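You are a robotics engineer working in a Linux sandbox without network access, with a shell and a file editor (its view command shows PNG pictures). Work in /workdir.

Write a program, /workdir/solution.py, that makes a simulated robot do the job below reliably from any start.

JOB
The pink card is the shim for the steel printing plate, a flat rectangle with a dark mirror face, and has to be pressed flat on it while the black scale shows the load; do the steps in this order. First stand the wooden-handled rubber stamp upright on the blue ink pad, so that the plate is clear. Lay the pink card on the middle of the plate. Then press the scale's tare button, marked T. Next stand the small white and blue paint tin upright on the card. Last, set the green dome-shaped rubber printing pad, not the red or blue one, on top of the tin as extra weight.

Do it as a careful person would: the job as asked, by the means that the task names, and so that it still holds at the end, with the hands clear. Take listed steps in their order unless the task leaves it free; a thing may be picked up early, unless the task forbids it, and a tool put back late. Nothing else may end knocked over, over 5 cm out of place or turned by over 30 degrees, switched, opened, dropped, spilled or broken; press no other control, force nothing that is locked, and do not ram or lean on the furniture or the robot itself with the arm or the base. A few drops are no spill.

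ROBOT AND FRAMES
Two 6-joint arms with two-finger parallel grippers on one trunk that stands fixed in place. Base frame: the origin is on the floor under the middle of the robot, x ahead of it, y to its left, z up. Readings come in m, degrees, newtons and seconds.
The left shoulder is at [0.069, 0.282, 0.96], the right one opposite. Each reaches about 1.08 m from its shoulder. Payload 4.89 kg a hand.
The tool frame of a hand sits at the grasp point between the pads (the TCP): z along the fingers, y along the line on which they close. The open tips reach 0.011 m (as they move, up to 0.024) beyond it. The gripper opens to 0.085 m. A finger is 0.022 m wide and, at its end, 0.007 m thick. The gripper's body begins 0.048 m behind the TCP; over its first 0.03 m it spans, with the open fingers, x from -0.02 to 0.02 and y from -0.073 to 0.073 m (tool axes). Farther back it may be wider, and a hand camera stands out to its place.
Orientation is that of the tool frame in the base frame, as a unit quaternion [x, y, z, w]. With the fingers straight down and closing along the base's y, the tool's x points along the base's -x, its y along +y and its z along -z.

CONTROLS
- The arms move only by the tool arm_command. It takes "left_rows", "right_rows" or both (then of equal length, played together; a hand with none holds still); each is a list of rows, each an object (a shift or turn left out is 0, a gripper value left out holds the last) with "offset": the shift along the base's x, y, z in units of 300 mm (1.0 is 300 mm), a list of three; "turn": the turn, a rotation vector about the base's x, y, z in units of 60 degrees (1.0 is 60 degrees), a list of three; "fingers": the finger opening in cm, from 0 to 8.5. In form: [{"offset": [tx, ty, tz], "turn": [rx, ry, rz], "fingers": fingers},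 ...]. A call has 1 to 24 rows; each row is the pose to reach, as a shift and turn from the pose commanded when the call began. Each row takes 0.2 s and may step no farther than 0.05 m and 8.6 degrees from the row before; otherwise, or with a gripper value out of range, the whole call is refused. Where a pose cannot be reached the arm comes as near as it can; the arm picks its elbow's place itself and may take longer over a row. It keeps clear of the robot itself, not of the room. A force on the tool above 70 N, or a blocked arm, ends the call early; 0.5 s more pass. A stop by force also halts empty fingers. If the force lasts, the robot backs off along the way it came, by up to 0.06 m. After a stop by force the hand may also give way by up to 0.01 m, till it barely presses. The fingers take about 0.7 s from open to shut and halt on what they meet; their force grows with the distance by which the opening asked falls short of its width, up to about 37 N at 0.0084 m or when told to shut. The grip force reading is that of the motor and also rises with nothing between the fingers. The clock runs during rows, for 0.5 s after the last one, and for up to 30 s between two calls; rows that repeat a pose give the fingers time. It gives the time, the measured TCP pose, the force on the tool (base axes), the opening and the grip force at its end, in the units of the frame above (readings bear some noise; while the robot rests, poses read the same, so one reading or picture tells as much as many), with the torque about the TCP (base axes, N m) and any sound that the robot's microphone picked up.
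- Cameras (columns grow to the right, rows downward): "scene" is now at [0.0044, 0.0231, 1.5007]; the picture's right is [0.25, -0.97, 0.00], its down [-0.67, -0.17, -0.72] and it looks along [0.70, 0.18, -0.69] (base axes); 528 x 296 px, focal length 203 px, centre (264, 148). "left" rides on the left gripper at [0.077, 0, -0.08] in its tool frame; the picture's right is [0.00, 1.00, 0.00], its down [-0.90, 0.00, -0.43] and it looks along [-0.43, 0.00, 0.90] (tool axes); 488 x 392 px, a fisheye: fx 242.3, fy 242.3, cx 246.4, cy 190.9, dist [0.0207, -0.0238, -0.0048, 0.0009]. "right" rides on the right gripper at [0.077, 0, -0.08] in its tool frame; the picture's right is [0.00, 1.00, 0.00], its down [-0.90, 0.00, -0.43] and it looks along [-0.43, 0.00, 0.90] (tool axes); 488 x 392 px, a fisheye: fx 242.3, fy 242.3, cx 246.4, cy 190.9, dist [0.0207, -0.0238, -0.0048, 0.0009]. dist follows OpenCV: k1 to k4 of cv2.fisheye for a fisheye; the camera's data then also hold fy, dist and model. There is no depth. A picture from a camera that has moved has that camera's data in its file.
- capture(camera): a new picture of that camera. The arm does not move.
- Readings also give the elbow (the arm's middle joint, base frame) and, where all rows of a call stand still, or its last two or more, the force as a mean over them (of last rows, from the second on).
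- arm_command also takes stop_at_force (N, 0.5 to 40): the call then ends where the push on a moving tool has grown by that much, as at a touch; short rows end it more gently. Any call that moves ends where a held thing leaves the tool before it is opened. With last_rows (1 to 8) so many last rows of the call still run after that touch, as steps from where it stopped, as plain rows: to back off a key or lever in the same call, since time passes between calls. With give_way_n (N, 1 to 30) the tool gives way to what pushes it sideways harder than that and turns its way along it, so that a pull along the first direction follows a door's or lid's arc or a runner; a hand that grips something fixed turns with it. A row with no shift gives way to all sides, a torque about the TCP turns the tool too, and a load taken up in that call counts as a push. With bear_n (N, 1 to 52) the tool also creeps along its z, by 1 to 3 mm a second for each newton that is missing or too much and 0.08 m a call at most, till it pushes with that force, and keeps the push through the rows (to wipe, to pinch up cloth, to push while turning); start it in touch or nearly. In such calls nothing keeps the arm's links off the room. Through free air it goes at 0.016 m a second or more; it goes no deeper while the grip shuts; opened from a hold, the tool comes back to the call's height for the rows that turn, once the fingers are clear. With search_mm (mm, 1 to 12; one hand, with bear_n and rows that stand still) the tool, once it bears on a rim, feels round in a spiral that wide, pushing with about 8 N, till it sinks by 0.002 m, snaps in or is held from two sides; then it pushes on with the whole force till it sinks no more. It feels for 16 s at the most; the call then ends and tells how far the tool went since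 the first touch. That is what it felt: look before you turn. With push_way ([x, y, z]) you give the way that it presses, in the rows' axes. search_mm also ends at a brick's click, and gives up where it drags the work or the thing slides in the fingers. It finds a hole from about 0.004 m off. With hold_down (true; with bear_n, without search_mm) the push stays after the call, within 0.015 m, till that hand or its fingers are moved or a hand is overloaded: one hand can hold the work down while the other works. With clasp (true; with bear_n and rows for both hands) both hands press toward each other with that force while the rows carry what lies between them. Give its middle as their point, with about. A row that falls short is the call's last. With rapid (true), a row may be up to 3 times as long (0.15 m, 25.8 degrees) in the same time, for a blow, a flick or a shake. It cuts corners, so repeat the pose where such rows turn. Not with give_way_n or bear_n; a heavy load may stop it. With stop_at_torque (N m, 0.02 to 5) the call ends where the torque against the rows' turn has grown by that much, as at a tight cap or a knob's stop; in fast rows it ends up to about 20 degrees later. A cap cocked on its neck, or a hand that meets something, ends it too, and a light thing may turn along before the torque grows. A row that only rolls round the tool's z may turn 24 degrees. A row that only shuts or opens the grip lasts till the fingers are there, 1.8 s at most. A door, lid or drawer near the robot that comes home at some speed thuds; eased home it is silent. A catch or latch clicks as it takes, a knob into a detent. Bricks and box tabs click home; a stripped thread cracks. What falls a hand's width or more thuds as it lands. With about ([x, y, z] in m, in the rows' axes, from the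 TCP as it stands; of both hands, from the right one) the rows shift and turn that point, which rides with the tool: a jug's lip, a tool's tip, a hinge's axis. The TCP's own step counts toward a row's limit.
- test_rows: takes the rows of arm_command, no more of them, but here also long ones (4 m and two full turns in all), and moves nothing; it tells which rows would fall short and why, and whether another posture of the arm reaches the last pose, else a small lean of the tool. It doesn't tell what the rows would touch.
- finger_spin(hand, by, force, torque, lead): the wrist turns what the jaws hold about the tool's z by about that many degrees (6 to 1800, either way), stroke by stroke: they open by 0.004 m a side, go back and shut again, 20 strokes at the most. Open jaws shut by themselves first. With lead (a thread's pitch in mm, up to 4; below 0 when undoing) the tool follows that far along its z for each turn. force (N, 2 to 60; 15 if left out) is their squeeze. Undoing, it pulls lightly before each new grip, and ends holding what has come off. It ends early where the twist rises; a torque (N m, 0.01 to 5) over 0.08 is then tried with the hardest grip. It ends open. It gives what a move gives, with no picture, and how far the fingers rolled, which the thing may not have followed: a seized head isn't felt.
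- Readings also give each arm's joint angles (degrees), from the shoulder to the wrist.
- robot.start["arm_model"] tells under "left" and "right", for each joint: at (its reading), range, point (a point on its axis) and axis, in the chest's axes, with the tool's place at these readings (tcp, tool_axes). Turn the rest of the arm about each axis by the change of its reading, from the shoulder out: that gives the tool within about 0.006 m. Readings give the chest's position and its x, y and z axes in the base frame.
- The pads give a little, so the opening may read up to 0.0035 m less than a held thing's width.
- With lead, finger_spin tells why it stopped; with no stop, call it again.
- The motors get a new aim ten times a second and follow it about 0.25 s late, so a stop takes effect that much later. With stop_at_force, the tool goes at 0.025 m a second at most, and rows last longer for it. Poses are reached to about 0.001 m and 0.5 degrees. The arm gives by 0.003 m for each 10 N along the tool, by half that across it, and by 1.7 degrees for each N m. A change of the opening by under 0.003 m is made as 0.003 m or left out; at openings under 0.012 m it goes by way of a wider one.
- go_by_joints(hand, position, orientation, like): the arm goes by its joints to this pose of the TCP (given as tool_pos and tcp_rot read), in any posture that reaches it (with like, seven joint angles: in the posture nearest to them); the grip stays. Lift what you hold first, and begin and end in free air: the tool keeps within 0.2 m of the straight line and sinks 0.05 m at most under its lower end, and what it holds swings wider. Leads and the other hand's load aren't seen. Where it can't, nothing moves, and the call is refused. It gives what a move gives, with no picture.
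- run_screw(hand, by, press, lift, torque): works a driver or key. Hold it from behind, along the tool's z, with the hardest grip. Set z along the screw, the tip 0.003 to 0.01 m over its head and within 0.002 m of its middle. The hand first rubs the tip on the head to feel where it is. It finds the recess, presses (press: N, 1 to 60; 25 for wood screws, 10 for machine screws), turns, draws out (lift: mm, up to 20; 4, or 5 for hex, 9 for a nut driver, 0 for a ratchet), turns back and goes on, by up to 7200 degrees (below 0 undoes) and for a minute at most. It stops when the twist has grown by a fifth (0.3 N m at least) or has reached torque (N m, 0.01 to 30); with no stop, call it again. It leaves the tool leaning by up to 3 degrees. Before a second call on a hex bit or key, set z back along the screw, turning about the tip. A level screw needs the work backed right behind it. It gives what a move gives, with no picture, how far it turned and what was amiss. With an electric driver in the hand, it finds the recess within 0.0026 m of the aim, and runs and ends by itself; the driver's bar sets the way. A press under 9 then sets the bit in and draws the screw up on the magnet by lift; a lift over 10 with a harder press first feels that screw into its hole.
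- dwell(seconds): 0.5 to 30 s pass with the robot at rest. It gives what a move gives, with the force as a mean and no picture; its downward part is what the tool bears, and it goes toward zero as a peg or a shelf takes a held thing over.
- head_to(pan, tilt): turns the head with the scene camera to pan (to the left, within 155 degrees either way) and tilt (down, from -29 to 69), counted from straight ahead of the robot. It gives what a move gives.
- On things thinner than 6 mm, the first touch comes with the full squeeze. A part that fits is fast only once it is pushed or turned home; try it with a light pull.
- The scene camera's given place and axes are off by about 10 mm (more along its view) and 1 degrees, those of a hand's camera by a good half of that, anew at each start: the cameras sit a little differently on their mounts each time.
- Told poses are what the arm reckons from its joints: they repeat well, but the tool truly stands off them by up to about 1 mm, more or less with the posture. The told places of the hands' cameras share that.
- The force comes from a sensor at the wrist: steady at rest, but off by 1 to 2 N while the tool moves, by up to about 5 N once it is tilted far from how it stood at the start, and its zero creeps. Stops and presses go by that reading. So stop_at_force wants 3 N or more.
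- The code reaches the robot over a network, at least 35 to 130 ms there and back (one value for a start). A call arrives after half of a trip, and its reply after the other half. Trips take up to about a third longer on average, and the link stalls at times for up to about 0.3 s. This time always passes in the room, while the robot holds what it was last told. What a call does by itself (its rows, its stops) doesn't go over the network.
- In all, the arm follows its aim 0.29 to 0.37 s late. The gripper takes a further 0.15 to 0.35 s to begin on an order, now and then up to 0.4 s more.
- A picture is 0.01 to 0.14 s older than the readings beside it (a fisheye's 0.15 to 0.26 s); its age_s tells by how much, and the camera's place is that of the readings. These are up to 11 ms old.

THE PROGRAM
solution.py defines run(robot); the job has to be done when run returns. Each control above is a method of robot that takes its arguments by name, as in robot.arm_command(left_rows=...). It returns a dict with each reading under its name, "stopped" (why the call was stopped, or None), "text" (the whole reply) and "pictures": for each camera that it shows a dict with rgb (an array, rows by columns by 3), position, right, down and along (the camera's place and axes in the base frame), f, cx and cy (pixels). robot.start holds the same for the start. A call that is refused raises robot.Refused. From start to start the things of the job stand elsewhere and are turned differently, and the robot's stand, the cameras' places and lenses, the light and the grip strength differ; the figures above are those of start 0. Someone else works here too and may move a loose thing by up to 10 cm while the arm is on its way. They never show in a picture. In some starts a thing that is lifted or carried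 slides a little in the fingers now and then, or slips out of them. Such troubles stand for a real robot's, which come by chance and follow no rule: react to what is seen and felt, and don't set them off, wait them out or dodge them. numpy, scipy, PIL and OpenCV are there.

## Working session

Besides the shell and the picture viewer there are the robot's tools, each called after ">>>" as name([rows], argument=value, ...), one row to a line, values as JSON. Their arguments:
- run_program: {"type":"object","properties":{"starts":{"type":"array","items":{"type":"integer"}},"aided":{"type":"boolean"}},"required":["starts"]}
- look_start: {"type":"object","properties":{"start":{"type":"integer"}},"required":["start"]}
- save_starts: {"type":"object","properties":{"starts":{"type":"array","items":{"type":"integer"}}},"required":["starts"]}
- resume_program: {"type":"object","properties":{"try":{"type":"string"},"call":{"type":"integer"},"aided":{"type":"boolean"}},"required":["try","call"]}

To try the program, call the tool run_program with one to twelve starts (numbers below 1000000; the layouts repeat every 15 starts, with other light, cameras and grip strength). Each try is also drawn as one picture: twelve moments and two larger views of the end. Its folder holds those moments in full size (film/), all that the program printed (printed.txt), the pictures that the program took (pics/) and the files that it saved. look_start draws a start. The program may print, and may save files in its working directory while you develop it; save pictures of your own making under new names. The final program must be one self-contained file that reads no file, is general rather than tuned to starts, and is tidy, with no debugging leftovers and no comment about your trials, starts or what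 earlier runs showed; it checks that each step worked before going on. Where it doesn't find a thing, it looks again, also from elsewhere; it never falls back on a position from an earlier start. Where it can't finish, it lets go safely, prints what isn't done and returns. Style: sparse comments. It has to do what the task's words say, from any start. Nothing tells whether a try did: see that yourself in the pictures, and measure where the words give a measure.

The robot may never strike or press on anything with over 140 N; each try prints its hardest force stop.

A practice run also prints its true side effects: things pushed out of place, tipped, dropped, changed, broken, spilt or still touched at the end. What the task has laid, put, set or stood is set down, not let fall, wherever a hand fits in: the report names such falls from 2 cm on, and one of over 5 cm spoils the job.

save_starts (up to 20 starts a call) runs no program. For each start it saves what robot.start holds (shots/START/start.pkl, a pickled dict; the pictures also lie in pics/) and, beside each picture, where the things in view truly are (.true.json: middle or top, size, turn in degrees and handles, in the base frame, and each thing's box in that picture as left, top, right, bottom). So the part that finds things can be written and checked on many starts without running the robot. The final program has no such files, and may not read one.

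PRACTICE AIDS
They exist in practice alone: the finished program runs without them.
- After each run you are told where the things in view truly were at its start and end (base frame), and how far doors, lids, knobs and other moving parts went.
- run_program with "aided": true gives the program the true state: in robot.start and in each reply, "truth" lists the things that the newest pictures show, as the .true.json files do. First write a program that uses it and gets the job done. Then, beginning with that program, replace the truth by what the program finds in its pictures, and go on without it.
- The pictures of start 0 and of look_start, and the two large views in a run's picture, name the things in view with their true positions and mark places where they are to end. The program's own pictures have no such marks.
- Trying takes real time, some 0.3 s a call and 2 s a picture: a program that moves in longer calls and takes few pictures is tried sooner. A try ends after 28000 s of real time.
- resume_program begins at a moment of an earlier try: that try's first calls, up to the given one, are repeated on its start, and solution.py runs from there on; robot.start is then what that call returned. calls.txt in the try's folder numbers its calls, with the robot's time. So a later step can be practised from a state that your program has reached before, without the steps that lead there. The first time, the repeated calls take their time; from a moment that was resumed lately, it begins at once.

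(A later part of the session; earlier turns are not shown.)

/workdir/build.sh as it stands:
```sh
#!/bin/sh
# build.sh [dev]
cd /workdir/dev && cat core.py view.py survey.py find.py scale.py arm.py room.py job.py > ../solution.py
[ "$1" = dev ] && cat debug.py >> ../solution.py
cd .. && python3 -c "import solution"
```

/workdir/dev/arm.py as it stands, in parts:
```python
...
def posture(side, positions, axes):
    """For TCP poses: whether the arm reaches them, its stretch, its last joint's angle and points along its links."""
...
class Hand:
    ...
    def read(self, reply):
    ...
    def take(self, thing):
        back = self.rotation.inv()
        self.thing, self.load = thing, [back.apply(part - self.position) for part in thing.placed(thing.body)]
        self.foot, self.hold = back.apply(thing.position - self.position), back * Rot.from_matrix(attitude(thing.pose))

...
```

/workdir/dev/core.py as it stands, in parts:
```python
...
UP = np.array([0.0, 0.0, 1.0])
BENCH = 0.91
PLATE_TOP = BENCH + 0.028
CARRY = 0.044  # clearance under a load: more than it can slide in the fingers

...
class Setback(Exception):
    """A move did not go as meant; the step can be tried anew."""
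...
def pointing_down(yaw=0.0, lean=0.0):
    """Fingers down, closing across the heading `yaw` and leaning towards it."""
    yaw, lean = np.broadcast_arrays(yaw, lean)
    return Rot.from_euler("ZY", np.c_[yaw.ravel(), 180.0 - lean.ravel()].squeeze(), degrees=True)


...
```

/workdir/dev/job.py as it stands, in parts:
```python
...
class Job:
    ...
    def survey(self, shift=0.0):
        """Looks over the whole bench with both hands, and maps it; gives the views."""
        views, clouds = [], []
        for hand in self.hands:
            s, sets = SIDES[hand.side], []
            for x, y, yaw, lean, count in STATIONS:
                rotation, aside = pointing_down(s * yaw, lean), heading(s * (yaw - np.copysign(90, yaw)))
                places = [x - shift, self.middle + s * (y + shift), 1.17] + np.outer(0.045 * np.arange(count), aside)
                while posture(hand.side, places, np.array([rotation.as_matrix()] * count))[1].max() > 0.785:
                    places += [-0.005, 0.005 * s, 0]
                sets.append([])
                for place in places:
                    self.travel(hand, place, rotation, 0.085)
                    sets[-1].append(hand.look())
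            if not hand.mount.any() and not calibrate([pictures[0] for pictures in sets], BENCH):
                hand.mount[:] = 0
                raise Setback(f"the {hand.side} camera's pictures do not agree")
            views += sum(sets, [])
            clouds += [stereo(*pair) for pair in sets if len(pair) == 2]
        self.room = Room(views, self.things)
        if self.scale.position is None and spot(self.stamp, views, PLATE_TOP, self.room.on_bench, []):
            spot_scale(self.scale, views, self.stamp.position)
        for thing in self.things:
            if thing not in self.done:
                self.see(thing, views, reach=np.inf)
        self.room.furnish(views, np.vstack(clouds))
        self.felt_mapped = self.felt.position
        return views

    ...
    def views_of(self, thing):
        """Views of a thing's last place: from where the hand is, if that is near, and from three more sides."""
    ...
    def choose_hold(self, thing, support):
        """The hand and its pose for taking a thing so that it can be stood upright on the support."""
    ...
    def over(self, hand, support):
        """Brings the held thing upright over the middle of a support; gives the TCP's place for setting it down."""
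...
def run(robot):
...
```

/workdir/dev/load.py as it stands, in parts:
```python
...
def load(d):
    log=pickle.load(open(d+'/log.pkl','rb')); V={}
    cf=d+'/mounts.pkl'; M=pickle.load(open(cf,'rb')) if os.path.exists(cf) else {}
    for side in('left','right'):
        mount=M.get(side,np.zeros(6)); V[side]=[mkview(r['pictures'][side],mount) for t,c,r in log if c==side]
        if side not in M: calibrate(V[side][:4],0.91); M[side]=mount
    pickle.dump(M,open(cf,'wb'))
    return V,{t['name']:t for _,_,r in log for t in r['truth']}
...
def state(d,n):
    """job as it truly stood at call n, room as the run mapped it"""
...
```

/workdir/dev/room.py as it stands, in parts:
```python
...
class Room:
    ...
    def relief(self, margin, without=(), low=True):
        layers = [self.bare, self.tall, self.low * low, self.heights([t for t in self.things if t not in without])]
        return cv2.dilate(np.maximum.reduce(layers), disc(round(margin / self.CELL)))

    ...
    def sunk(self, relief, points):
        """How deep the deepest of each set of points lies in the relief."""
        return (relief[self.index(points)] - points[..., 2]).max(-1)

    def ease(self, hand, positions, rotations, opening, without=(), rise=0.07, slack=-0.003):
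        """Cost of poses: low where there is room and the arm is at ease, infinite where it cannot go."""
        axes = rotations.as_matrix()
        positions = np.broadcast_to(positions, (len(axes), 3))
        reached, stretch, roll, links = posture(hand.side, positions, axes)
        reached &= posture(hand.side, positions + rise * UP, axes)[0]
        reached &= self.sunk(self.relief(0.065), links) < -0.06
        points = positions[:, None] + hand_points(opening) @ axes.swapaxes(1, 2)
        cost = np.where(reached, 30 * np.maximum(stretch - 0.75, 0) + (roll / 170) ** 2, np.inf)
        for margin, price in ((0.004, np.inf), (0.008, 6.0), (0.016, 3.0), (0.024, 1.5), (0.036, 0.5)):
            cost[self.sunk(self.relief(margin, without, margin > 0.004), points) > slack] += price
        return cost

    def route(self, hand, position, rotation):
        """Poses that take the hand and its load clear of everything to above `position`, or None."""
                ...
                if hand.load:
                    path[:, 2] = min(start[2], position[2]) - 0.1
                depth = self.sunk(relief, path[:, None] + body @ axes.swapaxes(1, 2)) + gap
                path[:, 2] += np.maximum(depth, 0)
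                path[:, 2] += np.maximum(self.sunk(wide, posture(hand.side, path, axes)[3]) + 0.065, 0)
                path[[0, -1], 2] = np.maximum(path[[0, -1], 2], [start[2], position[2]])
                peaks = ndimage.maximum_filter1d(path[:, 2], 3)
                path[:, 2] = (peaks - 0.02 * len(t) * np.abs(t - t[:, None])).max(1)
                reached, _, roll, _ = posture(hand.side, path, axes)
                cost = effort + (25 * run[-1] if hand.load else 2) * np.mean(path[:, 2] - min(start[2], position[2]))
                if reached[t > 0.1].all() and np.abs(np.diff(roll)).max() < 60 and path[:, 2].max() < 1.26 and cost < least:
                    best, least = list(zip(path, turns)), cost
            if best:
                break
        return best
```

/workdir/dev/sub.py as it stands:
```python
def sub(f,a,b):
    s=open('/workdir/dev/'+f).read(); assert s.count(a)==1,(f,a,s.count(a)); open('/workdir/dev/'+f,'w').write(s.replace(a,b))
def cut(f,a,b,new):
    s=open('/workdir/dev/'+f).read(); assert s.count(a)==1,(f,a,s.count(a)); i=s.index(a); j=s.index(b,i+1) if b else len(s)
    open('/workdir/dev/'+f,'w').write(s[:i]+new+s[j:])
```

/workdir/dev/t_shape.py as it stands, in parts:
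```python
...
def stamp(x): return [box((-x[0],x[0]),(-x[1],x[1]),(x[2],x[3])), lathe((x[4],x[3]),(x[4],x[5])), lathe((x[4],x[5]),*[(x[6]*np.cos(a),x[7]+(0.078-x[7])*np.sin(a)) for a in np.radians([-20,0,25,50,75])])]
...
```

```bash
cd /workdir && python3 - <<'E'
exec(open('dev/sub.py').read())
sub('core.py','PLATE_TOP = BENCH + 0.028\n','SHELF = BENCH + 0.57\nPLATE_TOP = BENCH + 0.028\n')
sub('room.py','''    def ease(self''','''    def cramped(self, links):
        """Cost of the arm's links being up among the wall shelf's brackets; infinite at the shelf itself."""
        inward, top = self.inward(links) + 0.06, links[..., 2] + 0.075
        brackets = np.interp(inward, (0.5, 0.6, 0.66), (SHELF, SHELF - 0.08, SHELF - 0.19))
        return np.where(inward < 0.38, 0, np.where(top > SHELF, np.inf, 100 * np.maximum(top - brackets, 0))).max(-1)

    def ease(self''')
sub('room.py','''        reached &= posture(hand.side, positions + rise * UP, axes)[0]
        reached &= self.sunk(self.relief(0.065), links) < -0.06
''','''        reached_above, _, _, links_above = posture(hand.side, positions + rise * UP, axes)
        reached &= reached_above & (self.sunk(self.relief(0.065), links) < -0.06)
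''')
sub('room.py','''(roll / 170) ** 2, np.inf)
''','''(roll / 170) ** 2, np.inf)
        cost += self.cramped(links_above)
''')
sub('room.py','''                reached, _, roll, _ = posture(hand.side, path, axes)
                cost = effort + (25 * run[-1] if hand.load else 2) * np.mean(path[:, 2] - min(start[2], position[2]))
''','''                reached, _, roll, links = posture(hand.side, path, axes)
                cost = effort + (25 * run[-1] if hand.load else 2) * np.mean(path[:, 2] - min(start[2], position[2]))
                cost += 0.05 * self.cramped(links).max()
''')
sub('job.py','s * (y + shift), 1.17]','s * (y + shift), 1.16]')
E
cat > /tmp/t.py <<'E'
exec(open('/workdir/dev/load.py').read())
job,L=state('runs/012_start68',178); room=job.room
h=job.hands[1]
for t in job.things: print(t.name,t.position)
class R:
    def __init__(s): s.log=[]
def fake_travel(hand,position,rotation,opening=None):
    if opening: hand.opening=opening
    p=room.route(hand,position,rotation)
    if p is None: print('no route',hand.side,position); raise Setback('x')
    P=np.array([a for a,b in p]); A=np.array([b.as_matrix() for a,b in p])
    print(hand.side,position,rotation.apply(UP).round(2),'zmax',P[:,2].max().round(3),'cramped',room.cramped(posture(hand.side,P,A)[3]).max().round(2))
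    hand.position,hand.rotation=position,rotation; job.hand=hand
job.travel=fake_travel
for hh in job.hands: hh.look=lambda: None
for fallen in (False,True):
    job.stamp.fallen=fallen
    for v in job.views_of(job.stamp): pass
fake_travel(h,np.array([0.42,-0.62,1.17]),pointing_down(-20))
job,L=state('runs/012_start68',133); room=job.room; job.travel=fake_travel
hand,off,rot=job.choose_hold(job.tin,job.card); hand.position=job.tin.position+off; hand.opening=0.074; hand.take(job.tin); job.over(hand,job.card)
E
python3 /tmp/t.py
```

```text
scale [0.623 0.03  0.938]
ink pad [ 0.799 -0.409  0.91 ]
card [0.628 0.029 0.938]
stamp [ 0.799 -0.406  0.924]
tin [0.629 0.031 0.94 ]
green pad [0.628 0.03  1.012]
right [ 0.7516 -0.3786  1.1518] [ 0.3  -0.17 -0.94] zmax 1.17 cramped 0.0
right [ 0.7476 -0.4951  1.124 ] [ 0.32  0.56 -0.77] zmax 1.202 cramped 0.0
right [ 0.799  -0.406   1.1615] [-0. -0. -1.] zmax 1.203 cramped 3.77
right [ 0.7516 -0.3786  1.1004] [ 0.3  -0.17 -0.94] zmax 1.161 cramped 3.77
right [ 0.799 -0.406  1.11 ] [-0. -0. -1.] zmax 1.148 cramped 2.44
right [ 0.7516 -0.3786  1.1004] [ 0.3  -0.17 -0.94] zmax 1.148 cramped 2.44
right [ 0.42 -0.62  1.17] [ 0. -0. -1.] zmax 1.17 cramped 0.0
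left [0.825 0.398 1.025] [-0.  0. -1.] zmax 1.072 cramped 0.0
left [0.628  0.029  1.0285] [-0.  0. -1.] zmax 1.142 cramped 1.93
```

```bash
cd /workdir && ./build.sh dev
```

```text
(no output)
```

>>> run_program(starts=[90,91,92,93,94,95,96,97,98,99,100,102], aided=true)

```text
start 90: the program ran to its end; ended at 370 s after 210 calls; force stops 0; side effects: none; picture: runs/014_start90/film.png
truly, at the start (base frame, m): rubber stamp middle [0.65, 0.133, 0.977], turned 90.0 degrees; stamp pad top [0.908, -0.267, 0.924], turned 42.0 degrees; delivery card middle [0.683, -0.071, 0.911], turned 162.0 degrees; steel printing plate middle [0.65, 0.133, 0.933], turned 90.0 degrees; ink scale tare button middle [0.542, 0.078, 0.929], slid to -0.0 (shut 0.0, open 0.002); small enamel tin middle [0.55, 0.39, 0.946], turned 72.0 degrees; spare printing pad middle [0.47, 0.274, 0.938], turned -123.0 degrees; ink scale middle [0.628, 0.133, 0.919], turned -90.0 degrees; blue ink cap middle [0.828, 0.47, 1.033], turned -90.0 degrees; red ink cap middle [0.828, 0.36, 1.033], turned -82.0 degrees; printed green-grip toothbrush middle [0.578, -0.367, 0.923], turned 178.0 degrees; blue ink bottle middle [0.828, 0.47, 0.974], turned -90.0 degrees; red ink bottle middle [0.828, 0.36, 0.974], turned -82.0 degrees; thinner cap middle [0.838, 0.25, 1.033], turned -96.0 degrees; printed pink-grip toothbrush middle [0.578, -0.407, 0.923], turned 180.0 degrees; steel curing tray middle [0.578, -0.407, 0.918], turned 90.0 degrees
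truly, at the end (base frame, m): rubber stamp middle [0.906, -0.266, 0.963], turned 46.0 degrees; stamp pad top [0.908, -0.267, 0.924], turned 42.0 degrees; delivery card middle [0.651, 0.132, 0.939], turned 180.0 degrees; steel printing plate middle [0.65, 0.133, 0.933], turned 90.0 degrees; ink scale tare button middle [0.542, 0.078, 0.929], slid to -0.0 (shut 0.0, open 0.002); small enamel tin middle [0.652, 0.133, 0.976], turned 73.0 degrees; spare printing pad middle [0.652, 0.133, 1.04], turned -123.0 degrees; printed orange-grip toothbrush middle [0.578, -0.447, 0.923], turned -178.0 degrees; printed pink-grip toothbrush middle [0.578, -0.407, 0.923], turned 180.0 degrees; steel curing tray middle [0.578, -0.407, 0.918], turned 90.0 degrees; microfibre cloth middle [0.629, -0.811, 0.913], its own corners [[0.494, -0.673, 0.913], [0.49, -0.937, 0.913], [0.757, -0.944, 0.913], [0.76, -0.681, 0.914]], 100% lying open; printed green-grip toothbrush middle [0.578, -0.367, 0.923], turned 178.0 degrees; white mixing cup middle [0.77, 0.78, 0.95], turned 90.0 degrees
truly, parts that move: ink scale tare button slides from 0 (shut) to 2 (open) mm: -0 at the start, -0 to 1.4 on the way, -0 at the end; solvent spray trigger turns from 0 (shut) to 20 (open) degrees: -0 at the start, -0 to -0 on the way, -0 at the end; glass cleaner trigger turns from 0 (shut) to 20 (open) degrees: -0 at the start, -0 to -0 on the way, -0 at the end; left ink bench cupboard door turns from 0 (shut) to 94 (open) degrees: 0 at the start, 0 to 0 on the way, 0 at the end; top ink bench drawer slides from 0 (shut) to 475 (open) mm: 0 at the start, 0 to 0 on the way, 0 at the end
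the tin slipped out
calls 210, looks 47, clock 370, real 607

start 91: the program ran to its end; ended at 341 s after 191 calls; force stops 0; side effects: none; picture: runs/014_start91/film.png
truly, at the start (base frame, m): rubber stamp middle [0.6, 0.072, 0.977], turned 90.0 degrees; stamp pad top [0.835, -0.333, 0.924], turned 68.0 degrees; delivery card middle [0.463, -0.266, 0.911], turned 150.0 degrees; steel printing plate middle [0.6, 0.072, 0.933], turned 90.0 degrees; ink scale tare button middle [0.492, 0.017, 0.929], slid to -0.0 (shut 0.0, open 0.002); small enamel tin middle [0.658, 0.233, 0.946], turned -14.0 degrees; spare printing pad middle [0.495, 0.351, 0.938], turned -155.0 degrees; red ink cap middle [0.778, 0.36, 1.033], turned -82.0 degrees; thinner cap middle [0.788, 0.25, 1.033], turned -96.0 degrees; ink scale middle [0.578, 0.072, 0.919], turned -90.0 degrees; blue ink cap middle [0.778, 0.47, 1.033], turned -90.0 degrees; red ink bottle middle [0.778, 0.36, 0.974], turned -82.0 degrees; thinner bottle middle [0.788, 0.25, 0.974], turned -96.0 degrees; printed green-grip toothbrush middle [0.528, -0.427, 0.923], turned 178.0 degrees; stirring stick middle [0.818, 0.13, 0.988], turned 90.0 degrees; blue ink bottle middle [0.778, 0.47, 0.974], turned -90.0 degrees
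truly, at the end (base frame, m): rubber stamp middle [0.834, -0.332, 0.963], turned 70.0 degrees; stamp pad top [0.835, -0.333, 0.924], turned 68.0 degrees; delivery card middle [0.604, 0.073, 0.939], turned 180.0 degrees; steel printing plate middle [0.6, 0.072, 0.933], turned 90.0 degrees; ink scale tare button middle [0.492, 0.017, 0.929], slid to -0.0 (shut 0.0, open 0.002); small enamel tin middle [0.605, 0.074, 0.976], turned -14.0 degrees; spare printing pad middle [0.605, 0.075, 1.04], turned -156.0 degrees; printed orange-grip toothbrush middle [0.528, -0.507, 0.923], turned -178.0 degrees; printed pink-grip toothbrush middle [0.528, -0.467, 0.923], turned -180.0 degrees; steel curing tray middle [0.528, -0.467, 0.918], turned 90.0 degrees; printed green-grip toothbrush middle [0.528, -0.427, 0.923], turned 178.0 degrees; microfibre cloth middle [0.58, -0.811, 0.913], its own corners [[0.444, -0.673, 0.913], [0.44, -0.937, 0.913], [0.707, -0.944, 0.913], [0.711, -0.68, 0.914]], 100% lying open; white mixing cup middle [0.72, 0.78, 0.95], turned 90.0 degrees; blue ink cap middle [0.778, 0.47, 1.033], turned -90.0 degrees; solvent spray trigger middle [0.808, -0.493, 1.135], turned to -0.0 degrees (shut 0.0, open 20.0); glass cleaner trigger middle [0.828, -0.643, 1.135], turned to -0.0 degrees (shut 0.0, open 20.0)
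truly, parts that move: ink scale tare button slides from 0 (shut) to 2 (open) mm: -0 at the start, -0 to 1.4 on the way, -0 at the end; solvent spray trigger turns from 0 (shut) to 20 (open) degrees: -0 at the start, -0 to -0 on the way, -0 at the end; glass cleaner trigger turns from 0 (shut) to 20 (open) degrees: -0 at the start, -0 to -0 on the way, -0 at the end; top ink bench drawer slides from 0 (shut) to 475 (open) mm: 0 at the start, 0 to 0 on the way, 0 at the end
the card has moved
calls 191, looks 43, clock 341, real 551

start 92: the program ran to its end; ended at 323 s after 181 calls; force stops 0; side effects: none; picture: runs/014_start92/film.png
truly, at the start (base frame, m): rubber stamp middle [0.6, 0.231, 0.977], turned 90.0 degrees; stamp pad top [0.588, 0.047, 0.924], turned 98.0 degrees; delivery card middle [0.458, -0.116, 0.911], turned -102.0 degrees; steel printing plate middle [0.6, 0.231, 0.933], turned 90.0 degrees; ink scale tare button middle [0.492, 0.176, 0.929], slid to -0.0 (shut 0.0, open 0.002); small enamel tin middle [0.5, 0.492, 0.946], turned -39.0 degrees; spare printing pad middle [0.613, 0.638, 0.938], turned -144.0 degrees; blue ink cap middle [0.778, 0.52, 1.033], turned -90.0 degrees; red ink cap middle [0.778, 0.41, 1.033], turned -82.0 degrees; blue ink bottle middle [0.778, 0.52, 0.974], turned -90.0 degrees; red ink bottle middle [0.778, 0.41, 0.974], turned -82.0 degrees; thinner cap middle [0.788, 0.3, 1.033], turned -96.0 degrees; ink pad middle [0.552, 0.042, 0.918], turned 98.0 degrees; ink scale middle [0.578, 0.231, 0.919], turned -90.0 degrees; spent sponge middle [0.828, 0.68, 0.926]; thinner bottle middle [0.788, 0.3, 0.974], turned -96.0 degrees
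truly, at the end (base frame, m): rubber stamp middle [0.588, 0.046, 0.963], turned 95.0 degrees; stamp pad top [0.588, 0.047, 0.924], turned 98.0 degrees; delivery card middle [0.603, 0.231, 0.939], turned 0.0 degrees; steel printing plate middle [0.6, 0.231, 0.933], turned 90.0 degrees; ink scale tare button middle [0.492, 0.176, 0.929], slid to -0.0 (shut 0.0, open 0.002); small enamel tin middle [0.604, 0.231, 0.976], turned -39.0 degrees; spare printing pad middle [0.604, 0.231, 1.04], turned -144.0 degrees; microfibre cloth middle [0.579, -0.761, 0.913], its own corners [[0.444, -0.623, 0.913], [0.44, -0.887, 0.913], [0.707, -0.894, 0.913], [0.71, -0.631, 0.914]], 100% lying open; printed orange-grip toothbrush middle [0.528, -0.349, 0.923], turned -178.0 degrees; blue ink cap middle [0.778, 0.52, 1.033], turned -90.0 degrees; printed pink-grip toothbrush middle [0.528, -0.309, 0.923], turned 180.0 degrees; steel curing tray middle [0.528, -0.309, 0.918], turned 90.0 degrees; blue ink bottle middle [0.778, 0.52, 0.974], turned -90.0 degrees; solvent spray trigger middle [0.808, -0.443, 1.135], turned to -0.0 degrees (shut 0.0, open 20.0); white mixing cup middle [0.72, 0.83, 0.95], turned 90.0 degrees; red ink cap middle [0.778, 0.41, 1.033], turned -82.0 degrees
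truly, parts that move: ink scale tare button slides from 0 (shut) to 2 (open) mm: -0 at the start, -0 to 1.5 on the way, -0 at the end; glass cleaner trigger turns from 0 (shut) to 20 (open) degrees: -0 at the start, -0 to -0 on the way, -0 at the end; solvent spray trigger turns from 0 (shut) to 20 (open) degrees: -0 at the start, -0 to -0 on the way, -0 at the end; top ink bench drawer slides from 0 (shut) to 475 (open) mm: 0 at the start, 0 to 0 on the way, 0 at the end; second ink bench drawer slides from 0 (shut) to 475 (open) mm: 0 at the start, 0 to 0 on the way, 0 at the end
calls 181, looks 41, clock 323, real 528

start 93: the program ran to its end; ended at 358 s after 204 calls; force stops 0; side effects: none; picture: runs/014_start93/film.png
truly, at the start (base frame, m): rubber stamp middle [0.6, 0.164, 0.977], turned 90.0 degrees; stamp pad top [0.792, -0.276, 0.924], turned 61.0 degrees; delivery card middle [0.407, -0.041, 0.911], turned 100.0 degrees; steel printing plate middle [0.6, 0.164, 0.933], turned 90.0 degrees; ink scale tare button middle [0.492, 0.109, 0.929], slid to -0.0 (shut 0.0, open 0.002); small enamel tin middle [0.678, 0.408, 0.946], turned -126.0 degrees; spare printing pad middle [0.385, 0.397, 0.938], turned 7.0 degrees; ink scale middle [0.578, 0.164, 0.919], turned -90.0 degrees; red ink cap middle [0.778, 0.36, 1.033], turned -82.0 degrees; blue ink cap middle [0.778, 0.47, 1.033], turned -90.0 degrees; thinner cap middle [0.788, 0.25, 1.033], turned -96.0 degrees; printed green-grip toothbrush middle [0.528, -0.336, 0.923], turned 178.0 degrees; red ink bottle middle [0.778, 0.36, 0.974], turned -82.0 degrees; blue ink bottle middle [0.778, 0.47, 0.974], turned -90.0 degrees; printed pink-grip toothbrush middle [0.528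, -0.376, 0.923], turned 180.0 degrees; thinner bottle middle [0.788, 0.25, 0.974], turned -96.0 degrees
truly, at the end (base frame, m): rubber stamp middle [0.791, -0.276, 0.963], turned 63.0 degrees; stamp pad top [0.792, -0.276, 0.924], turned 61.0 degrees; delivery card middle [0.602, 0.164, 0.939], turned 180.0 degrees; steel printing plate middle [0.6, 0.164, 0.933], turned 90.0 degrees; small enamel tin middle [0.604, 0.164, 0.976], turned -126.0 degrees; spare printing pad middle [0.605, 0.164, 1.04], turned 4.0 degrees; printed orange-grip toothbrush middle [0.528, -0.416, 0.923], turned -178.0 degrees; microfibre cloth middle [0.579, -0.811, 0.913], its own corners [[0.444, -0.673, 0.913], [0.44, -0.937, 0.913], [0.707, -0.944, 0.913], [0.71, -0.681, 0.914]], 100% lying open; printed pink-grip toothbrush middle [0.528, -0.376, 0.923], turned 180.0 degrees; steel curing tray middle [0.528, -0.376, 0.918], turned 90.0 degrees; printed green-grip toothbrush middle [0.528, -0.336, 0.923], turned 178.0 degrees; white mixing cup middle [0.72, 0.78, 0.95], turned 90.0 degrees; solvent spray trigger middle [0.808, -0.493, 1.135], turned to -0.0 degrees (shut 0.0, open 20.0); glass cleaner trigger middle [0.828, -0.643, 1.135], turned to -0.0 degrees (shut 0.0, open 20.0); blue ink cap middle [0.778, 0.47, 1.033], turned -90.0 degrees; solvent spray middle [0.808, -0.53, 1.045], turned -90.0 degrees
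truly, parts that move: ink scale tare button slides from 0 (shut) to 2 (open) mm: -0 at the start, -0 to 1.5 on the way, -0 at the end; solvent spray trigger turns from 0 (shut) to 20 (open) degrees: -0 at the start, -0 to -0 on the way, -0 at the end; glass cleaner trigger turns from 0 (shut) to 20 (open) degrees: -0 at the start, -0 to -0 on the way, -0 at the end; top ink bench drawer slides from 0 (shut) to 475 (open) mm: 0 at the start, 0 to 0 on the way, 0 at the end; left ink bench cupboard door turns from 0 (shut) to 94 (open) degrees: 0 at the start, 0 to 0 on the way, 0 at the end
the tin slipped out
the green pad has moved
calls 204, looks 45, clock 358, real 594

start 94: the program ran to its end; ended at 378 s after 212 calls; force stops 0; side effects: none; picture: runs/014_start94/film.png
truly, at the start (base frame, m): rubber stamp middle [0.65, 0.127, 0.977], turned 90.0 degrees; stamp pad top [0.873, -0.188, 0.924], turned -162.0 degrees; delivery card middle [0.542, -0.056, 0.911], turned -58.0 degrees; steel printing plate middle [0.65, 0.127, 0.933], turned 90.0 degrees; ink scale tare button middle [0.542, 0.072, 0.929], slid to -0.0 (shut 0.0, open 0.002); small enamel tin middle [0.459, 0.448, 0.946], turned 2.0 degrees; spare printing pad middle [0.583, 0.525, 0.938], turned -37.0 degrees; ink scale middle [0.628, 0.127, 0.919], turned -90.0 degrees; red ink cap middle [0.828, 0.31, 1.033], turned -82.0 degrees; blue ink cap middle [0.828, 0.42, 1.033], turned -90.0 degrees; thinner cap middle [0.838, 0.2, 1.033], turned -96.0 degrees
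truly, at the end (base frame, m): rubber stamp middle [0.871, -0.188, 0.963], turned 24.0 degrees; stamp pad top [0.873, -0.188, 0.924], turned -162.0 degrees; delivery card middle [0.653, 0.127, 0.939], turned 0.0 degrees; steel printing plate middle [0.65, 0.127, 0.933], turned 90.0 degrees; small enamel tin middle [0.654, 0.127, 0.976], turned 3.0 degrees; spare printing pad middle [0.654, 0.127, 1.04], turned -38.0 degrees; printed orange-grip toothbrush middle [0.578, -0.453, 0.923], turned -178.0 degrees; printed pink-grip toothbrush middle [0.578, -0.413, 0.923], turned 180.0 degrees; steel curing tray middle [0.578, -0.413, 0.918], turned 90.0 degrees; printed green-grip toothbrush middle [0.578, -0.373, 0.923], turned 178.0 degrees; microfibre cloth middle [0.629, -0.861, 0.913], its own corners [[0.494, -0.723, 0.913], [0.49, -0.987, 0.913], [0.757, -0.994, 0.913], [0.76, -0.731, 0.914]], 100% lying open; white mixing cup middle [0.77, 0.73, 0.95], turned 90.0 degrees; solvent spray trigger middle [0.858, -0.543, 1.135], turned to -0.0 degrees (shut 0.0, open 20.0)
truly, parts that move: ink scale tare button slides from 0 (shut) to 2 (open) mm: -0 at the start, -0 to 1.5 on the way, -0 at the end; solvent spray trigger turns from 0 (shut) to 20 (open) degrees: -0 at the start, -0 to -0 on the way, -0 at the end; left ink bench cupboard door turns from 0 (shut) to 94 (open) degrees: 0 at the start, 0 to 0 on the way, 0 at the end; top ink bench drawer slides from 0 (shut) to 475 (open) mm: 0 at the start, 0 to 0 on the way, 0 at the end; second ink bench drawer slides from 0 (shut) to 475 (open) mm: 0 at the start, 0 to 0 on the way, 0 at the end
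the tin slipped out
the green pad has moved
calls 212, looks 48, clock 378, real 607

start 95: the program ran to its end; ended at 308 s after 169 calls; force stops 0; side effects: none; picture: runs/014_start95/film.png
truly, at the start (base frame, m): rubber stamp middle [0.6, 0.104, 0.977], turned 90.0 degrees; stamp pad top [0.874, -0.074, 0.924], turned -151.0 degrees; delivery card middle [0.467, -0.105, 0.911], turned 129.0 degrees; steel printing plate middle [0.6, 0.104, 0.933], turned 90.0 degrees; ink scale tare button middle [0.492, 0.049, 0.929], slid to -0.0 (shut 0.0, open 0.002); small enamel tin middle [0.642, 0.465, 0.946], turned -128.0 degrees; spare printing pad middle [0.52, 0.512, 0.938], turned -47.0 degrees; blue ink cap middle [0.778, 0.42, 1.033], turned -90.0 degrees; red ink cap middle [0.778, 0.31, 1.033], turned -82.0 degrees; blue ink bottle middle [0.778, 0.42, 0.974], turned -90.0 degrees; red ink bottle middle [0.778, 0.31, 0.974], turned -82.0 degrees; ink scale middle [0.578, 0.104, 0.919], turned -90.0 degrees; white mixing cup middle [0.72, 0.73, 0.95], turned 90.0 degrees; thinner cap middle [0.788, 0.2, 1.033], turned -96.0 degrees; top ink bench drawer middle [0.605, 0.571, 0.778], slid to 0.0 (shut 0.0, open 0.475); spent sponge middle [0.828, 0.58, 0.926]
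truly, at the end (base frame, m): rubber stamp middle [0.872, -0.075, 0.963], turned 33.0 degrees; stamp pad top [0.874, -0.074, 0.924], turned -151.0 degrees; delivery card middle [0.603, 0.104, 0.939], turned -180.0 degrees; steel printing plate middle [0.6, 0.104, 0.933], turned 90.0 degrees; small enamel tin middle [0.604, 0.104, 0.976], turned -128.0 degrees; spare printing pad middle [0.603, 0.104, 1.04], turned -48.0 degrees; printed orange-grip toothbrush middle [0.528, -0.476, 0.923], turned -178.0 degrees; printed pink-grip toothbrush middle [0.528, -0.436, 0.923], turned 180.0 degrees; steel curing tray middle [0.528, -0.436, 0.918], turned 90.0 degrees; printed green-grip toothbrush middle [0.528, -0.396, 0.923], turned 178.0 degrees; microfibre cloth middle [0.579, -0.861, 0.913], its own corners [[0.444, -0.723, 0.913], [0.44, -0.987, 0.913], [0.707, -0.994, 0.913], [0.71, -0.731, 0.914]], 100% lying open; white mixing cup middle [0.72, 0.73, 0.95], turned 90.0 degrees; solvent spray trigger middle [0.808, -0.543, 1.135], turned to -0.0 degrees (shut 0.0, open 20.0); glass cleaner trigger middle [0.828, -0.693, 1.135], turned to -0.0 degrees (shut 0.0, open 20.0); solvent spray middle [0.808, -0.58, 1.045], turned -90.0 degrees; blue ink cap middle [0.778, 0.42, 1.033], turned -90.0 degrees
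truly, parts that move: ink scale tare button slides from 0 (shut) to 2 (open) mm: -0 at the start, -0 to 1.5 on the way, -0 at the end; top ink bench drawer slides from 0 (shut) to 475 (open) mm: 0 at the start, 0 to 0 on the way, 0 at the end; solvent spray trigger turns from 0 (shut) to 20 (open) degrees: -0 at the start, -0 to -0 on the way, -0 at the end; glass cleaner trigger turns from 0 (shut) to 20 (open) degrees: -0 at the start, -0 to -0 on the way, -0 at the end; left ink bench cupboard door turns from 0 (shut) to 94 (open) degrees: 0 at the start, 0 to 0 on the way, 0 at the end; second ink bench drawer slides from 0 (shut) to 475 (open) mm: 0 at the start, 0 to 0 on the way, 0 at the end
calls 169, looks 38, clock 308, real 482

start 96: the program ran to its end; ended at 292 s after 168 calls; force stops 0; side effects: none; picture: runs/014_start96/film.png
truly, at the start (base frame, m): rubber stamp middle [0.6, 0.11, 0.977], turned 90.0 degrees; stamp pad top [0.58, -0.062, 0.924], turned -86.0 degrees; delivery card middle [0.412, -0.192, 0.911], turned 17.0 degrees; steel printing plate middle [0.6, 0.11, 0.933], turned 90.0 degrees; ink scale tare button middle [0.492, 0.055, 0.929], slid to -0.0 (shut 0.0, open 0.002); small enamel tin middle [0.621, 0.411, 0.946], turned -75.0 degrees; spare printing pad middle [0.398, 0.514, 0.938], turned 159.0 degrees; ink pad middle [0.616, -0.059, 0.918], turned -86.0 degrees; ink scale middle [0.578, 0.11, 0.919], turned -90.0 degrees; red ink cap middle [0.778, 0.36, 1.033], turned -82.0 degrees; blue ink cap middle [0.778, 0.47, 1.033], turned -90.0 degrees; thinner cap middle [0.788, 0.25, 1.033], turned -96.0 degrees; red ink bottle middle [0.778, 0.36, 0.974], turned -82.0 degrees; blue ink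 bottle middle [0.778, 0.47, 0.974], turned -90.0 degrees; thinner bottle middle [0.788, 0.25, 0.974], turned -96.0 degrees
truly, at the end (base frame, m): rubber stamp middle [0.579, -0.061, 0.963], turned 98.0 degrees; stamp pad top [0.58, -0.062, 0.924], turned -86.0 degrees; delivery card middle [0.603, 0.109, 0.939], turned 0.0 degrees; steel printing plate middle [0.6, 0.11, 0.933], turned 90.0 degrees; ink scale tare button middle [0.492, 0.055, 0.929], slid to -0.0 (shut 0.0, open 0.002); small enamel tin middle [0.605, 0.11, 0.976], turned -75.0 degrees; spare printing pad middle [0.604, 0.109, 1.04], turned 159.0 degrees; printed orange-grip toothbrush middle [0.528, -0.47, 0.923], turned -178.0 degrees; printed pink-grip toothbrush middle [0.528, -0.43, 0.923], turned 180.0 degrees; steel curing tray middle [0.528, -0.43, 0.918], turned 90.0 degrees; printed green-grip toothbrush middle [0.528, -0.39, 0.923], turned 178.0 degrees; microfibre cloth middle [0.579, -0.811, 0.913], its own corners [[0.444, -0.673, 0.913], [0.44, -0.937, 0.913], [0.707, -0.944, 0.913], [0.71, -0.681, 0.914]], 100% lying open; white mixing cup middle [0.72, 0.78, 0.95], turned 90.0 degrees; solvent spray trigger middle [0.808, -0.493, 1.135], turned to -0.0 degrees (shut 0.0, open 20.0); glass cleaner trigger middle [0.828, -0.643, 1.135], turned to -0.0 degrees (shut 0.0, open 20.0); blue ink cap middle [0.778, 0.47, 1.033], turned -90.0 degrees
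truly, parts that move: ink scale tare button slides from 0 (shut) to 2 (open) mm: -0 at the start, -0 to 1.5 on the way, -0 at the end; solvent spray trigger turns from 0 (shut) to 20 (open) degrees: -0 at the start, -0 to -0 on the way, -0 at the end; glass cleaner trigger turns from 0 (shut) to 20 (open) degrees: -0 at the start, -0 to -0 on the way, -0 at the end; top ink bench drawer slides from 0 (shut) to 475 (open) mm: 0 at the start, 0 to 0 on the way, 0 at the end; second ink bench drawer slides from 0 (shut) to 475 (open) mm: 0 at the start, 0 to 0 on the way, 0 at the end
calls 168, looks 38, clock 292, real 467

start 97: the program ran to its end; ended at 322 s after 179 calls; force stops 0; side effects: none; picture: runs/014_start97/film.png
truly, at the start (base frame, m): rubber stamp middle [0.623, 0.03, 0.977], turned 90.0 degrees; stamp pad top [0.601, -0.193, 0.924], turned -152.0 degrees; delivery card middle [0.365, -0.25, 0.911], turned -85.0 degrees; steel printing plate middle [0.623, 0.03, 0.933], turned 90.0 degrees; ink scale tare button middle [0.515, -0.025, 0.929], slid to -0.0 (shut 0.0, open 0.002); small enamel tin middle [0.602, 0.425, 0.946], turned -11.0 degrees; spare printing pad middle [0.425, 0.155, 0.938], turned 101.0 degrees; red ink cap middle [0.728, 0.36, 1.033], turned -82.0 degrees; blue ink cap middle [0.728, 0.47, 1.033], turned -90.0 degrees; thinner cap middle [0.738, 0.25, 1.033], turned -96.0 degrees; red ink bottle middle [0.728, 0.36, 0.974], turned -82.0 degrees; blue ink bottle middle [0.728, 0.47, 0.974], turned -90.0 degrees; thinner bottle middle [0.738, 0.25, 0.974], turned -96.0 degrees; ink pad middle [0.618, -0.225, 0.918], turned -152.0 degrees; ink scale middle [0.601, 0.03, 0.919], turned -90.0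 degrees; stirring stick middle [0.768, 0.13, 0.988], turned 90.0 degrees
truly, at the end (base frame, m): rubber stamp middle [0.599, -0.191, 0.963], turned 31.0 degrees; stamp pad top [0.601, -0.193, 0.924], turned -152.0 degrees; delivery card middle [0.625, 0.028, 0.939], turned 0.0 degrees; steel printing plate middle [0.623, 0.03, 0.933], turned 90.0 degrees; ink scale tare button middle [0.515, -0.025, 0.929], slid to -0.0 (shut 0.0, open 0.002); small enamel tin middle [0.627, 0.029, 0.976], turned -12.0 degrees; spare printing pad middle [0.627, 0.03, 1.04], turned 101.0 degrees; printed orange-grip toothbrush middle [0.551, -0.55, 0.923], turned -178.0 degrees; printed pink-grip toothbrush middle [0.551, -0.51, 0.923], turned -180.0 degrees; steel curing tray middle [0.551, -0.51, 0.918], turned 90.0 degrees; printed green-grip toothbrush middle [0.551, -0.47, 0.923], turned 178.0 degrees; microfibre cloth middle [0.53, -0.811, 0.913], its own corners [[0.394, -0.673, 0.913], [0.39, -0.937, 0.913], [0.657, -0.944, 0.913], [0.661, -0.68, 0.914]], 100% lying open; solvent spray trigger middle [0.758, -0.493, 1.135], turned to -0.0 degrees (shut 0.0, open 20.0); blue ink cap middle [0.728, 0.47, 1.033], turned -90.0 degrees; white mixing cup middle [0.67, 0.78, 0.95], turned 90.0 degrees; solvent spray middle [0.758, -0.53, 1.045], turned -90.0 degrees
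truly, parts that move: ink scale tare button slides from 0 (shut) to 2 (open) mm: -0 at the start, -0 to 1.5 on the way, -0 at the end; glass cleaner trigger turns from 0 (shut) to 20 (open) degrees: -0 at the start, -0 to -0 on the way, -0 at the end; solvent spray trigger turns from 0 (shut) to 20 (open) degrees: -0 at the start, -0 to -0 on the way, -0 at the end; top ink bench drawer slides from 0 (shut) to 475 (open) mm: 0 at the start, 0 to 0 on the way, 0 at the end
calls 179, looks 41, clock 322, real 532

start 98: the program ran to its end; ended at 407 s after 231 calls; force stops 0; side effects: none; picture: runs/014_start98/film.png
truly, at the start (base frame, m): rubber stamp middle [0.623, 0.03, 0.977], turned 90.0 degrees; stamp pad top [0.799, -0.409, 0.924], turned 17.0 degrees; delivery card middle [0.538, -0.185, 0.911], turned 98.0 degrees; steel printing plate middle [0.623, 0.03, 0.933], turned 90.0 degrees; ink scale tare button middle [0.515, -0.025, 0.929], slid to -0.0 (shut 0.0, open 0.002); small enamel tin middle [0.825, 0.398, 0.946], turned 99.0 degrees; spare printing pad middle [0.546, 0.399, 0.938], turned -25.0 degrees; thinner cap middle [0.738, 0.25, 1.033], turned -96.0 degrees; red ink cap middle [0.728, 0.36, 1.033], turned -82.0 degrees; ink scale middle [0.601, 0.03, 0.919], turned -90.0 degrees; thinner bottle middle [0.738, 0.25, 0.974], turned -96.0 degrees; stirring stick middle [0.768, 0.13, 0.988], turned 90.0 degrees; red ink bottle middle [0.728, 0.36, 0.974], turned -82.0 degrees; blue ink cap middle [0.728, 0.47, 1.033], turned -90.0 degrees; printed green-grip toothbrush middle [0.551, -0.47, 0.923], turned 178.0 degrees; solvent spray trigger middle [0.758, -0.493, 1.135], turned to -0.0 degrees (shut 0.0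, open 20.0)
truly, at the end (base frame, m): rubber stamp middle [0.797, -0.408, 0.963], turned 17.0 degrees; stamp pad top [0.799, -0.409, 0.924], turned 17.0 degrees; delivery card middle [0.624, 0.03, 0.939], turned 180.0 degrees; steel printing plate middle [0.623, 0.03, 0.933], turned 90.0 degrees; ink scale tare button middle [0.515, -0.025, 0.929], slid to -0.0 (shut 0.0, open 0.002); small enamel tin middle [0.625, 0.031, 0.976], turned 99.0 degrees; spare printing pad middle [0.625, 0.031, 1.04], turned -25.0 degrees; printed orange-grip toothbrush middle [0.551, -0.55, 0.923], turned -178.0 degrees; printed pink-grip toothbrush middle [0.551, -0.51, 0.923], turned 180.0 degrees; steel curing tray middle [0.551, -0.51, 0.918], turned 90.0 degrees; printed green-grip toothbrush middle [0.551, -0.47, 0.923], turned 178.0 degrees; microfibre cloth middle [0.529, -0.811, 0.913], its own corners [[0.394, -0.673, 0.913], [0.39, -0.937, 0.913], [0.657, -0.944, 0.913], [0.66, -0.681, 0.914]], 100% lying open; glass cleaner trigger middle [0.778, -0.643, 1.135], turned to -0.0 degrees (shut 0.0, open 20.0); solvent spray trigger middle [0.758, -0.493, 1.135], turned to -0.0 degrees (shut 0.0, open 20.0); blue ink cap middle [0.728, 0.47, 1.033], turned -90.0 degrees; white mixing cup middle [0.67, 0.78, 0.95], turned 90.0 degrees
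truly, parts that move: ink scale tare button slides from 0 (shut) to 2 (open) mm: -0 at the start, -0 to 1.5 on the way, -0 at the end; solvent spray trigger turns from 0 (shut) to 20 (open) degrees: -0 at the start, -0 to -0 on the way, -0 at the end; glass cleaner trigger turns from 0 (shut) to 20 (open) degrees: -0 at the start, -0 to -0 on the way, -0 at the end; top ink bench drawer slides from 0 (shut) to 475 (open) mm: 0 at the start, 0 to 0 on the way, 0 at the end
calls 231, looks 55, clock 407, real 654

start 99: the program ran to its end; ended at 297 s after 167 calls; force stops 0; side effects: none; picture: runs/014_start99/film.png
truly, at the start (base frame, m): rubber stamp middle [0.55, 0.073, 0.977], turned 90.0 degrees; stamp pad top [0.67, -0.208, 0.924], turned -94.0 degrees; delivery card middle [0.366, -0.124, 0.911], turned -49.0 degrees; steel printing plate middle [0.55, 0.073, 0.933], turned 90.0 degrees; ink scale tare button middle [0.442, 0.018, 0.929], slid to -0.0 (shut 0.0, open 0.002); small enamel tin middle [0.604, 0.369, 0.946], turned 147.0 degrees; spare printing pad middle [0.361, 0.238, 0.938], turned -165.0 degrees; red ink cap middle [0.728, 0.36, 1.033], turned -82.0 degrees; blue ink cap middle [0.728, 0.47, 1.033], turned -90.0 degrees; thinner cap middle [0.738, 0.25, 1.033], turned -96.0 degrees; red ink bottle middle [0.728, 0.36, 0.974], turned -82.0 degrees; blue ink bottle middle [0.728, 0.47, 0.974], turned -90.0 degrees; printed green-grip toothbrush middle [0.478, -0.427, 0.923], turned 178.0 degrees; solvent spray trigger middle [0.758, -0.493, 1.135], turned to -0.0 degrees (shut 0.0, open 20.0); printed pink-grip toothbrush middle [0.478, -0.467, 0.923], turned 180.0 degrees; thinner bottle middle [0.738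, 0.25, 0.974], turned -96.0 degrees
truly, at the end (base frame, m): rubber stamp middle [0.669, -0.208, 0.963], turned 89.0 degrees; stamp pad top [0.67, -0.208, 0.924], turned -94.0 degrees; delivery card middle [0.553, 0.073, 0.939], turned 0.0 degrees; steel printing plate middle [0.55, 0.073, 0.933], turned 90.0 degrees; small enamel tin middle [0.554, 0.074, 0.976], turned 147.0 degrees; spare printing pad middle [0.553, 0.074, 1.04], turned -165.0 degrees; printed orange-grip toothbrush middle [0.478, -0.507, 0.923], turned -178.0 degrees; printed pink-grip toothbrush middle [0.478, -0.467, 0.923], turned 180.0 degrees; steel curing tray middle [0.478, -0.467, 0.918], turned 90.0 degrees; printed green-grip toothbrush middle [0.478, -0.427, 0.923], turned 178.0 degrees; microfibre cloth middle [0.529, -0.811, 0.913], its own corners [[0.394, -0.673, 0.913], [0.39, -0.937, 0.913], [0.657, -0.944, 0.913], [0.66, -0.681, 0.914]], 100% lying open; glass cleaner trigger middle [0.778, -0.643, 1.135], turned to -0.0 degrees (shut 0.0, open 20.0); solvent spray trigger middle [0.758, -0.493, 1.135], turned to -0.0 degrees (shut 0.0, open 20.0); blue ink cap middle [0.728, 0.47, 1.033], turned -90.0 degrees; white mixing cup middle [0.67, 0.78, 0.95], turned 90.0 degrees; solvent spray middle [0.758, -0.53, 1.045], turned -90.0 degrees
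truly, parts that move: ink scale tare button slides from 0 (shut) to 2 (open) mm: -0 at the start, -0 to 1.5 on the way, -0 at the end; solvent spray trigger turns from 0 (shut) to 20 (open) degrees: -0 at the start, -0 to -0 on the way, -0 at the end; glass cleaner trigger turns from 0 (shut) to 20 (open) degrees: -0 at the start, -0 to -0 on the way, -0 at the end; top ink bench drawer slides from 0 (shut) to 475 (open) mm: 0 at the start, 0 to 0 on the way, 0 at the end
calls 167, looks 38, clock 297, real 490

start 100: the program ran to its end; ended at 327 s after 182 calls; force stops 0; side effects: none; picture: runs/014_start100/film.png
truly, at the start (base frame, m): rubber stamp middle [0.65, 0.111, 0.977], turned 90.0 degrees; stamp pad top [0.724, -0.292, 0.924], turned 1.0 degrees; delivery card middle [0.479, -0.264, 0.911], turned -9.0 degrees; steel printing plate middle [0.65, 0.111, 0.933], turned 90.0 degrees; ink scale tare button middle [0.542, 0.056, 0.929], slid to -0.0 (shut 0.0, open 0.002); small enamel tin middle [0.647, 0.391, 0.946], turned -3.0 degrees; spare printing pad middle [0.453, 0.243, 0.938], turned -2.0 degrees; ink scale middle [0.628, 0.111, 0.919], turned -90.0 degrees; red ink cap middle [0.828, 0.31, 1.033], turned -82.0 degrees; thinner cap middle [0.838, 0.2, 1.033], turned -96.0 degrees; blue ink cap middle [0.828, 0.42, 1.033], turned -90.0 degrees; red ink bottle middle [0.828, 0.31, 0.974], turned -82.0 degrees; thinner bottle middle [0.838, 0.2, 0.974], turned -96.0 degrees; blue ink bottle middle [0.828, 0.42, 0.974], turned -90.0 degrees
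truly, at the end (base frame, m): rubber stamp middle [0.724, -0.294, 0.963], turned 5.0 degrees; stamp pad top [0.724, -0.292, 0.924], turned 1.0 degrees; delivery card middle [0.651, 0.112, 0.939], turned 0.0 degrees; steel printing plate middle [0.65, 0.111, 0.933], turned 90.0 degrees; ink scale tare button middle [0.542, 0.056, 0.929], slid to -0.0 (shut 0.0, open 0.002); small enamel tin middle [0.652, 0.111, 0.976], turned -3.0 degrees; spare printing pad middle [0.651, 0.11, 1.04], turned -2.0 degrees; printed orange-grip toothbrush middle [0.578, -0.469, 0.923], turned -178.0 degrees; printed pink-grip toothbrush middle [0.578, -0.429, 0.923], turned 180.0 degrees; steel curing tray middle [0.578, -0.429, 0.918], turned 90.0 degrees; printed green-grip toothbrush middle [0.578, -0.389, 0.923], turned 178.0 degrees; microfibre cloth middle [0.629, -0.861, 0.913], its own corners [[0.494, -0.723, 0.913], [0.49, -0.987, 0.913], [0.757, -0.994, 0.913], [0.76, -0.731, 0.914]], 100% lying open; white mixing cup middle [0.77, 0.73, 0.95], turned 90.0 degrees; solvent spray trigger middle [0.858, -0.543, 1.135], turned to -0.0 degrees (shut 0.0, open 20.0)
truly, parts that move: ink scale tare button slides from 0 (shut) to 2 (open) mm: -0 at the start, -0 to 1.5 on the way, -0 at the end; solvent spray trigger turns from 0 (shut) to 20 (open) degrees: -0 at the start, -0 to -0 on the way, -0 at the end; middle ink bench cupboard door turns from 0 (shut) to 94 (open) degrees: 0 at the start, 0 to 0 on the way, 0 at the end; top ink bench drawer slides from 0 (shut) to 475 (open) mm: 0 at the start, 0 to 0 on the way, 0 at the end; glass cleaner trigger turns from 0 (shut) to 20 (open) degrees: -0 at the start, -0 to -0 on the way, -0 at the end
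calls 182, looks 42, clock 327, real 537

start 102: the program ran to its end; ended at 326 s after 192 calls; force stops 0; side effects: none; picture: runs/014_start102/film.png
truly, at the start (base frame, m): rubber stamp middle [0.55, -0.019, 0.977], turned 90.0 degrees; stamp pad top [0.5, -0.245, 0.924], turned -41.0 degrees; delivery card middle [0.359, -0.316, 0.911], turned -75.0 degrees; steel printing plate middle [0.55, -0.019, 0.933], turned 90.0 degrees; ink scale tare button middle [0.442, -0.074, 0.929], slid to -0.0 (shut 0.0, open 0.002); small enamel tin middle [0.57, 0.234, 0.946], turned -148.0 degrees; spare printing pad middle [0.334, 0.009, 0.938], turned 83.0 degrees; ink pad middle [0.524, -0.218, 0.918], turned -41.0 degrees; thinner cap middle [0.738, 0.25, 1.033], turned -96.0 degrees; stirring stick middle [0.768, 0.13, 0.988], turned 90.0 degrees; red ink cap middle [0.728, 0.36, 1.033], turned -82.0 degrees; thinner bottle middle [0.738, 0.25, 0.974], turned -96.0 degrees; ink scale middle [0.528, -0.019, 0.919], turned -90.0 degrees; stick pot middle [0.768, 0.11, 0.947], turned 90.0 degrees; red ink bottle middle [0.728, 0.36, 0.974], turned -82.0 degrees; solvent spray trigger middle [0.758, -0.493, 1.135], turned to -0.0 degrees (shut 0.0, open 20.0)
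truly, at the end (base frame, m): rubber stamp middle [0.499, -0.246, 0.963], turned 135.0 degrees; stamp pad top [0.5, -0.245, 0.924], turned -41.0 degrees; delivery card middle [0.553, -0.021, 0.939], turned 0.0 degrees; steel printing plate middle [0.55, -0.019, 0.933], turned 90.0 degrees; ink scale tare button middle [0.442, -0.074, 0.929], slid to -0.0 (shut 0.0, open 0.002); small enamel tin middle [0.555, -0.021, 0.976], turned -152.0 degrees; spare printing pad middle [0.554, -0.02, 1.04], turned 83.0 degrees; printed orange-grip toothbrush middle [0.478, -0.599, 0.923], turned -178.0 degrees; printed pink-grip toothbrush middle [0.478, -0.559, 0.923], turned 180.0 degrees; steel curing tray middle [0.478, -0.559, 0.918], turned 90.0 degrees; printed green-grip toothbrush middle [0.478, -0.519, 0.923], turned 178.0 degrees; microfibre cloth middle [0.529, -0.811, 0.913], its own corners [[0.394, -0.673, 0.913], [0.39, -0.937, 0.913], [0.657, -0.944, 0.913], [0.66, -0.681, 0.914]], 100% lying open; glass cleaner trigger middle [0.778, -0.643, 1.135], turned to -0.0 degrees (shut 0.0, open 20.0); solvent spray trigger middle [0.758, -0.493, 1.135], turned to -0.0 degrees (shut 0.0, open 20.0); blue ink cap middle [0.728, 0.47, 1.033], turned -90.0 degrees; white mixing cup middle [0.67, 0.78, 0.95], turned 90.0 degrees
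truly, parts that move: ink scale tare button slides from 0 (shut) to 2 (open) mm: -0 at the start, -0 to 1.4 on the way, -0 at the end; solvent spray trigger turns from 0 (shut) to 20 (open) degrees: -0 at the start, -0 to -0 on the way, -0 at the end; glass cleaner trigger turns from 0 (shut) to 20 (open) degrees: -0 at the start, -0 to -0 on the way, -0 at the end; top ink bench drawer slides from 0 (shut) to 475 (open) mm: 0 at the start, 0 to 0 on the way, 0 at the end
calls 192, looks 44, clock 326, real 552
```

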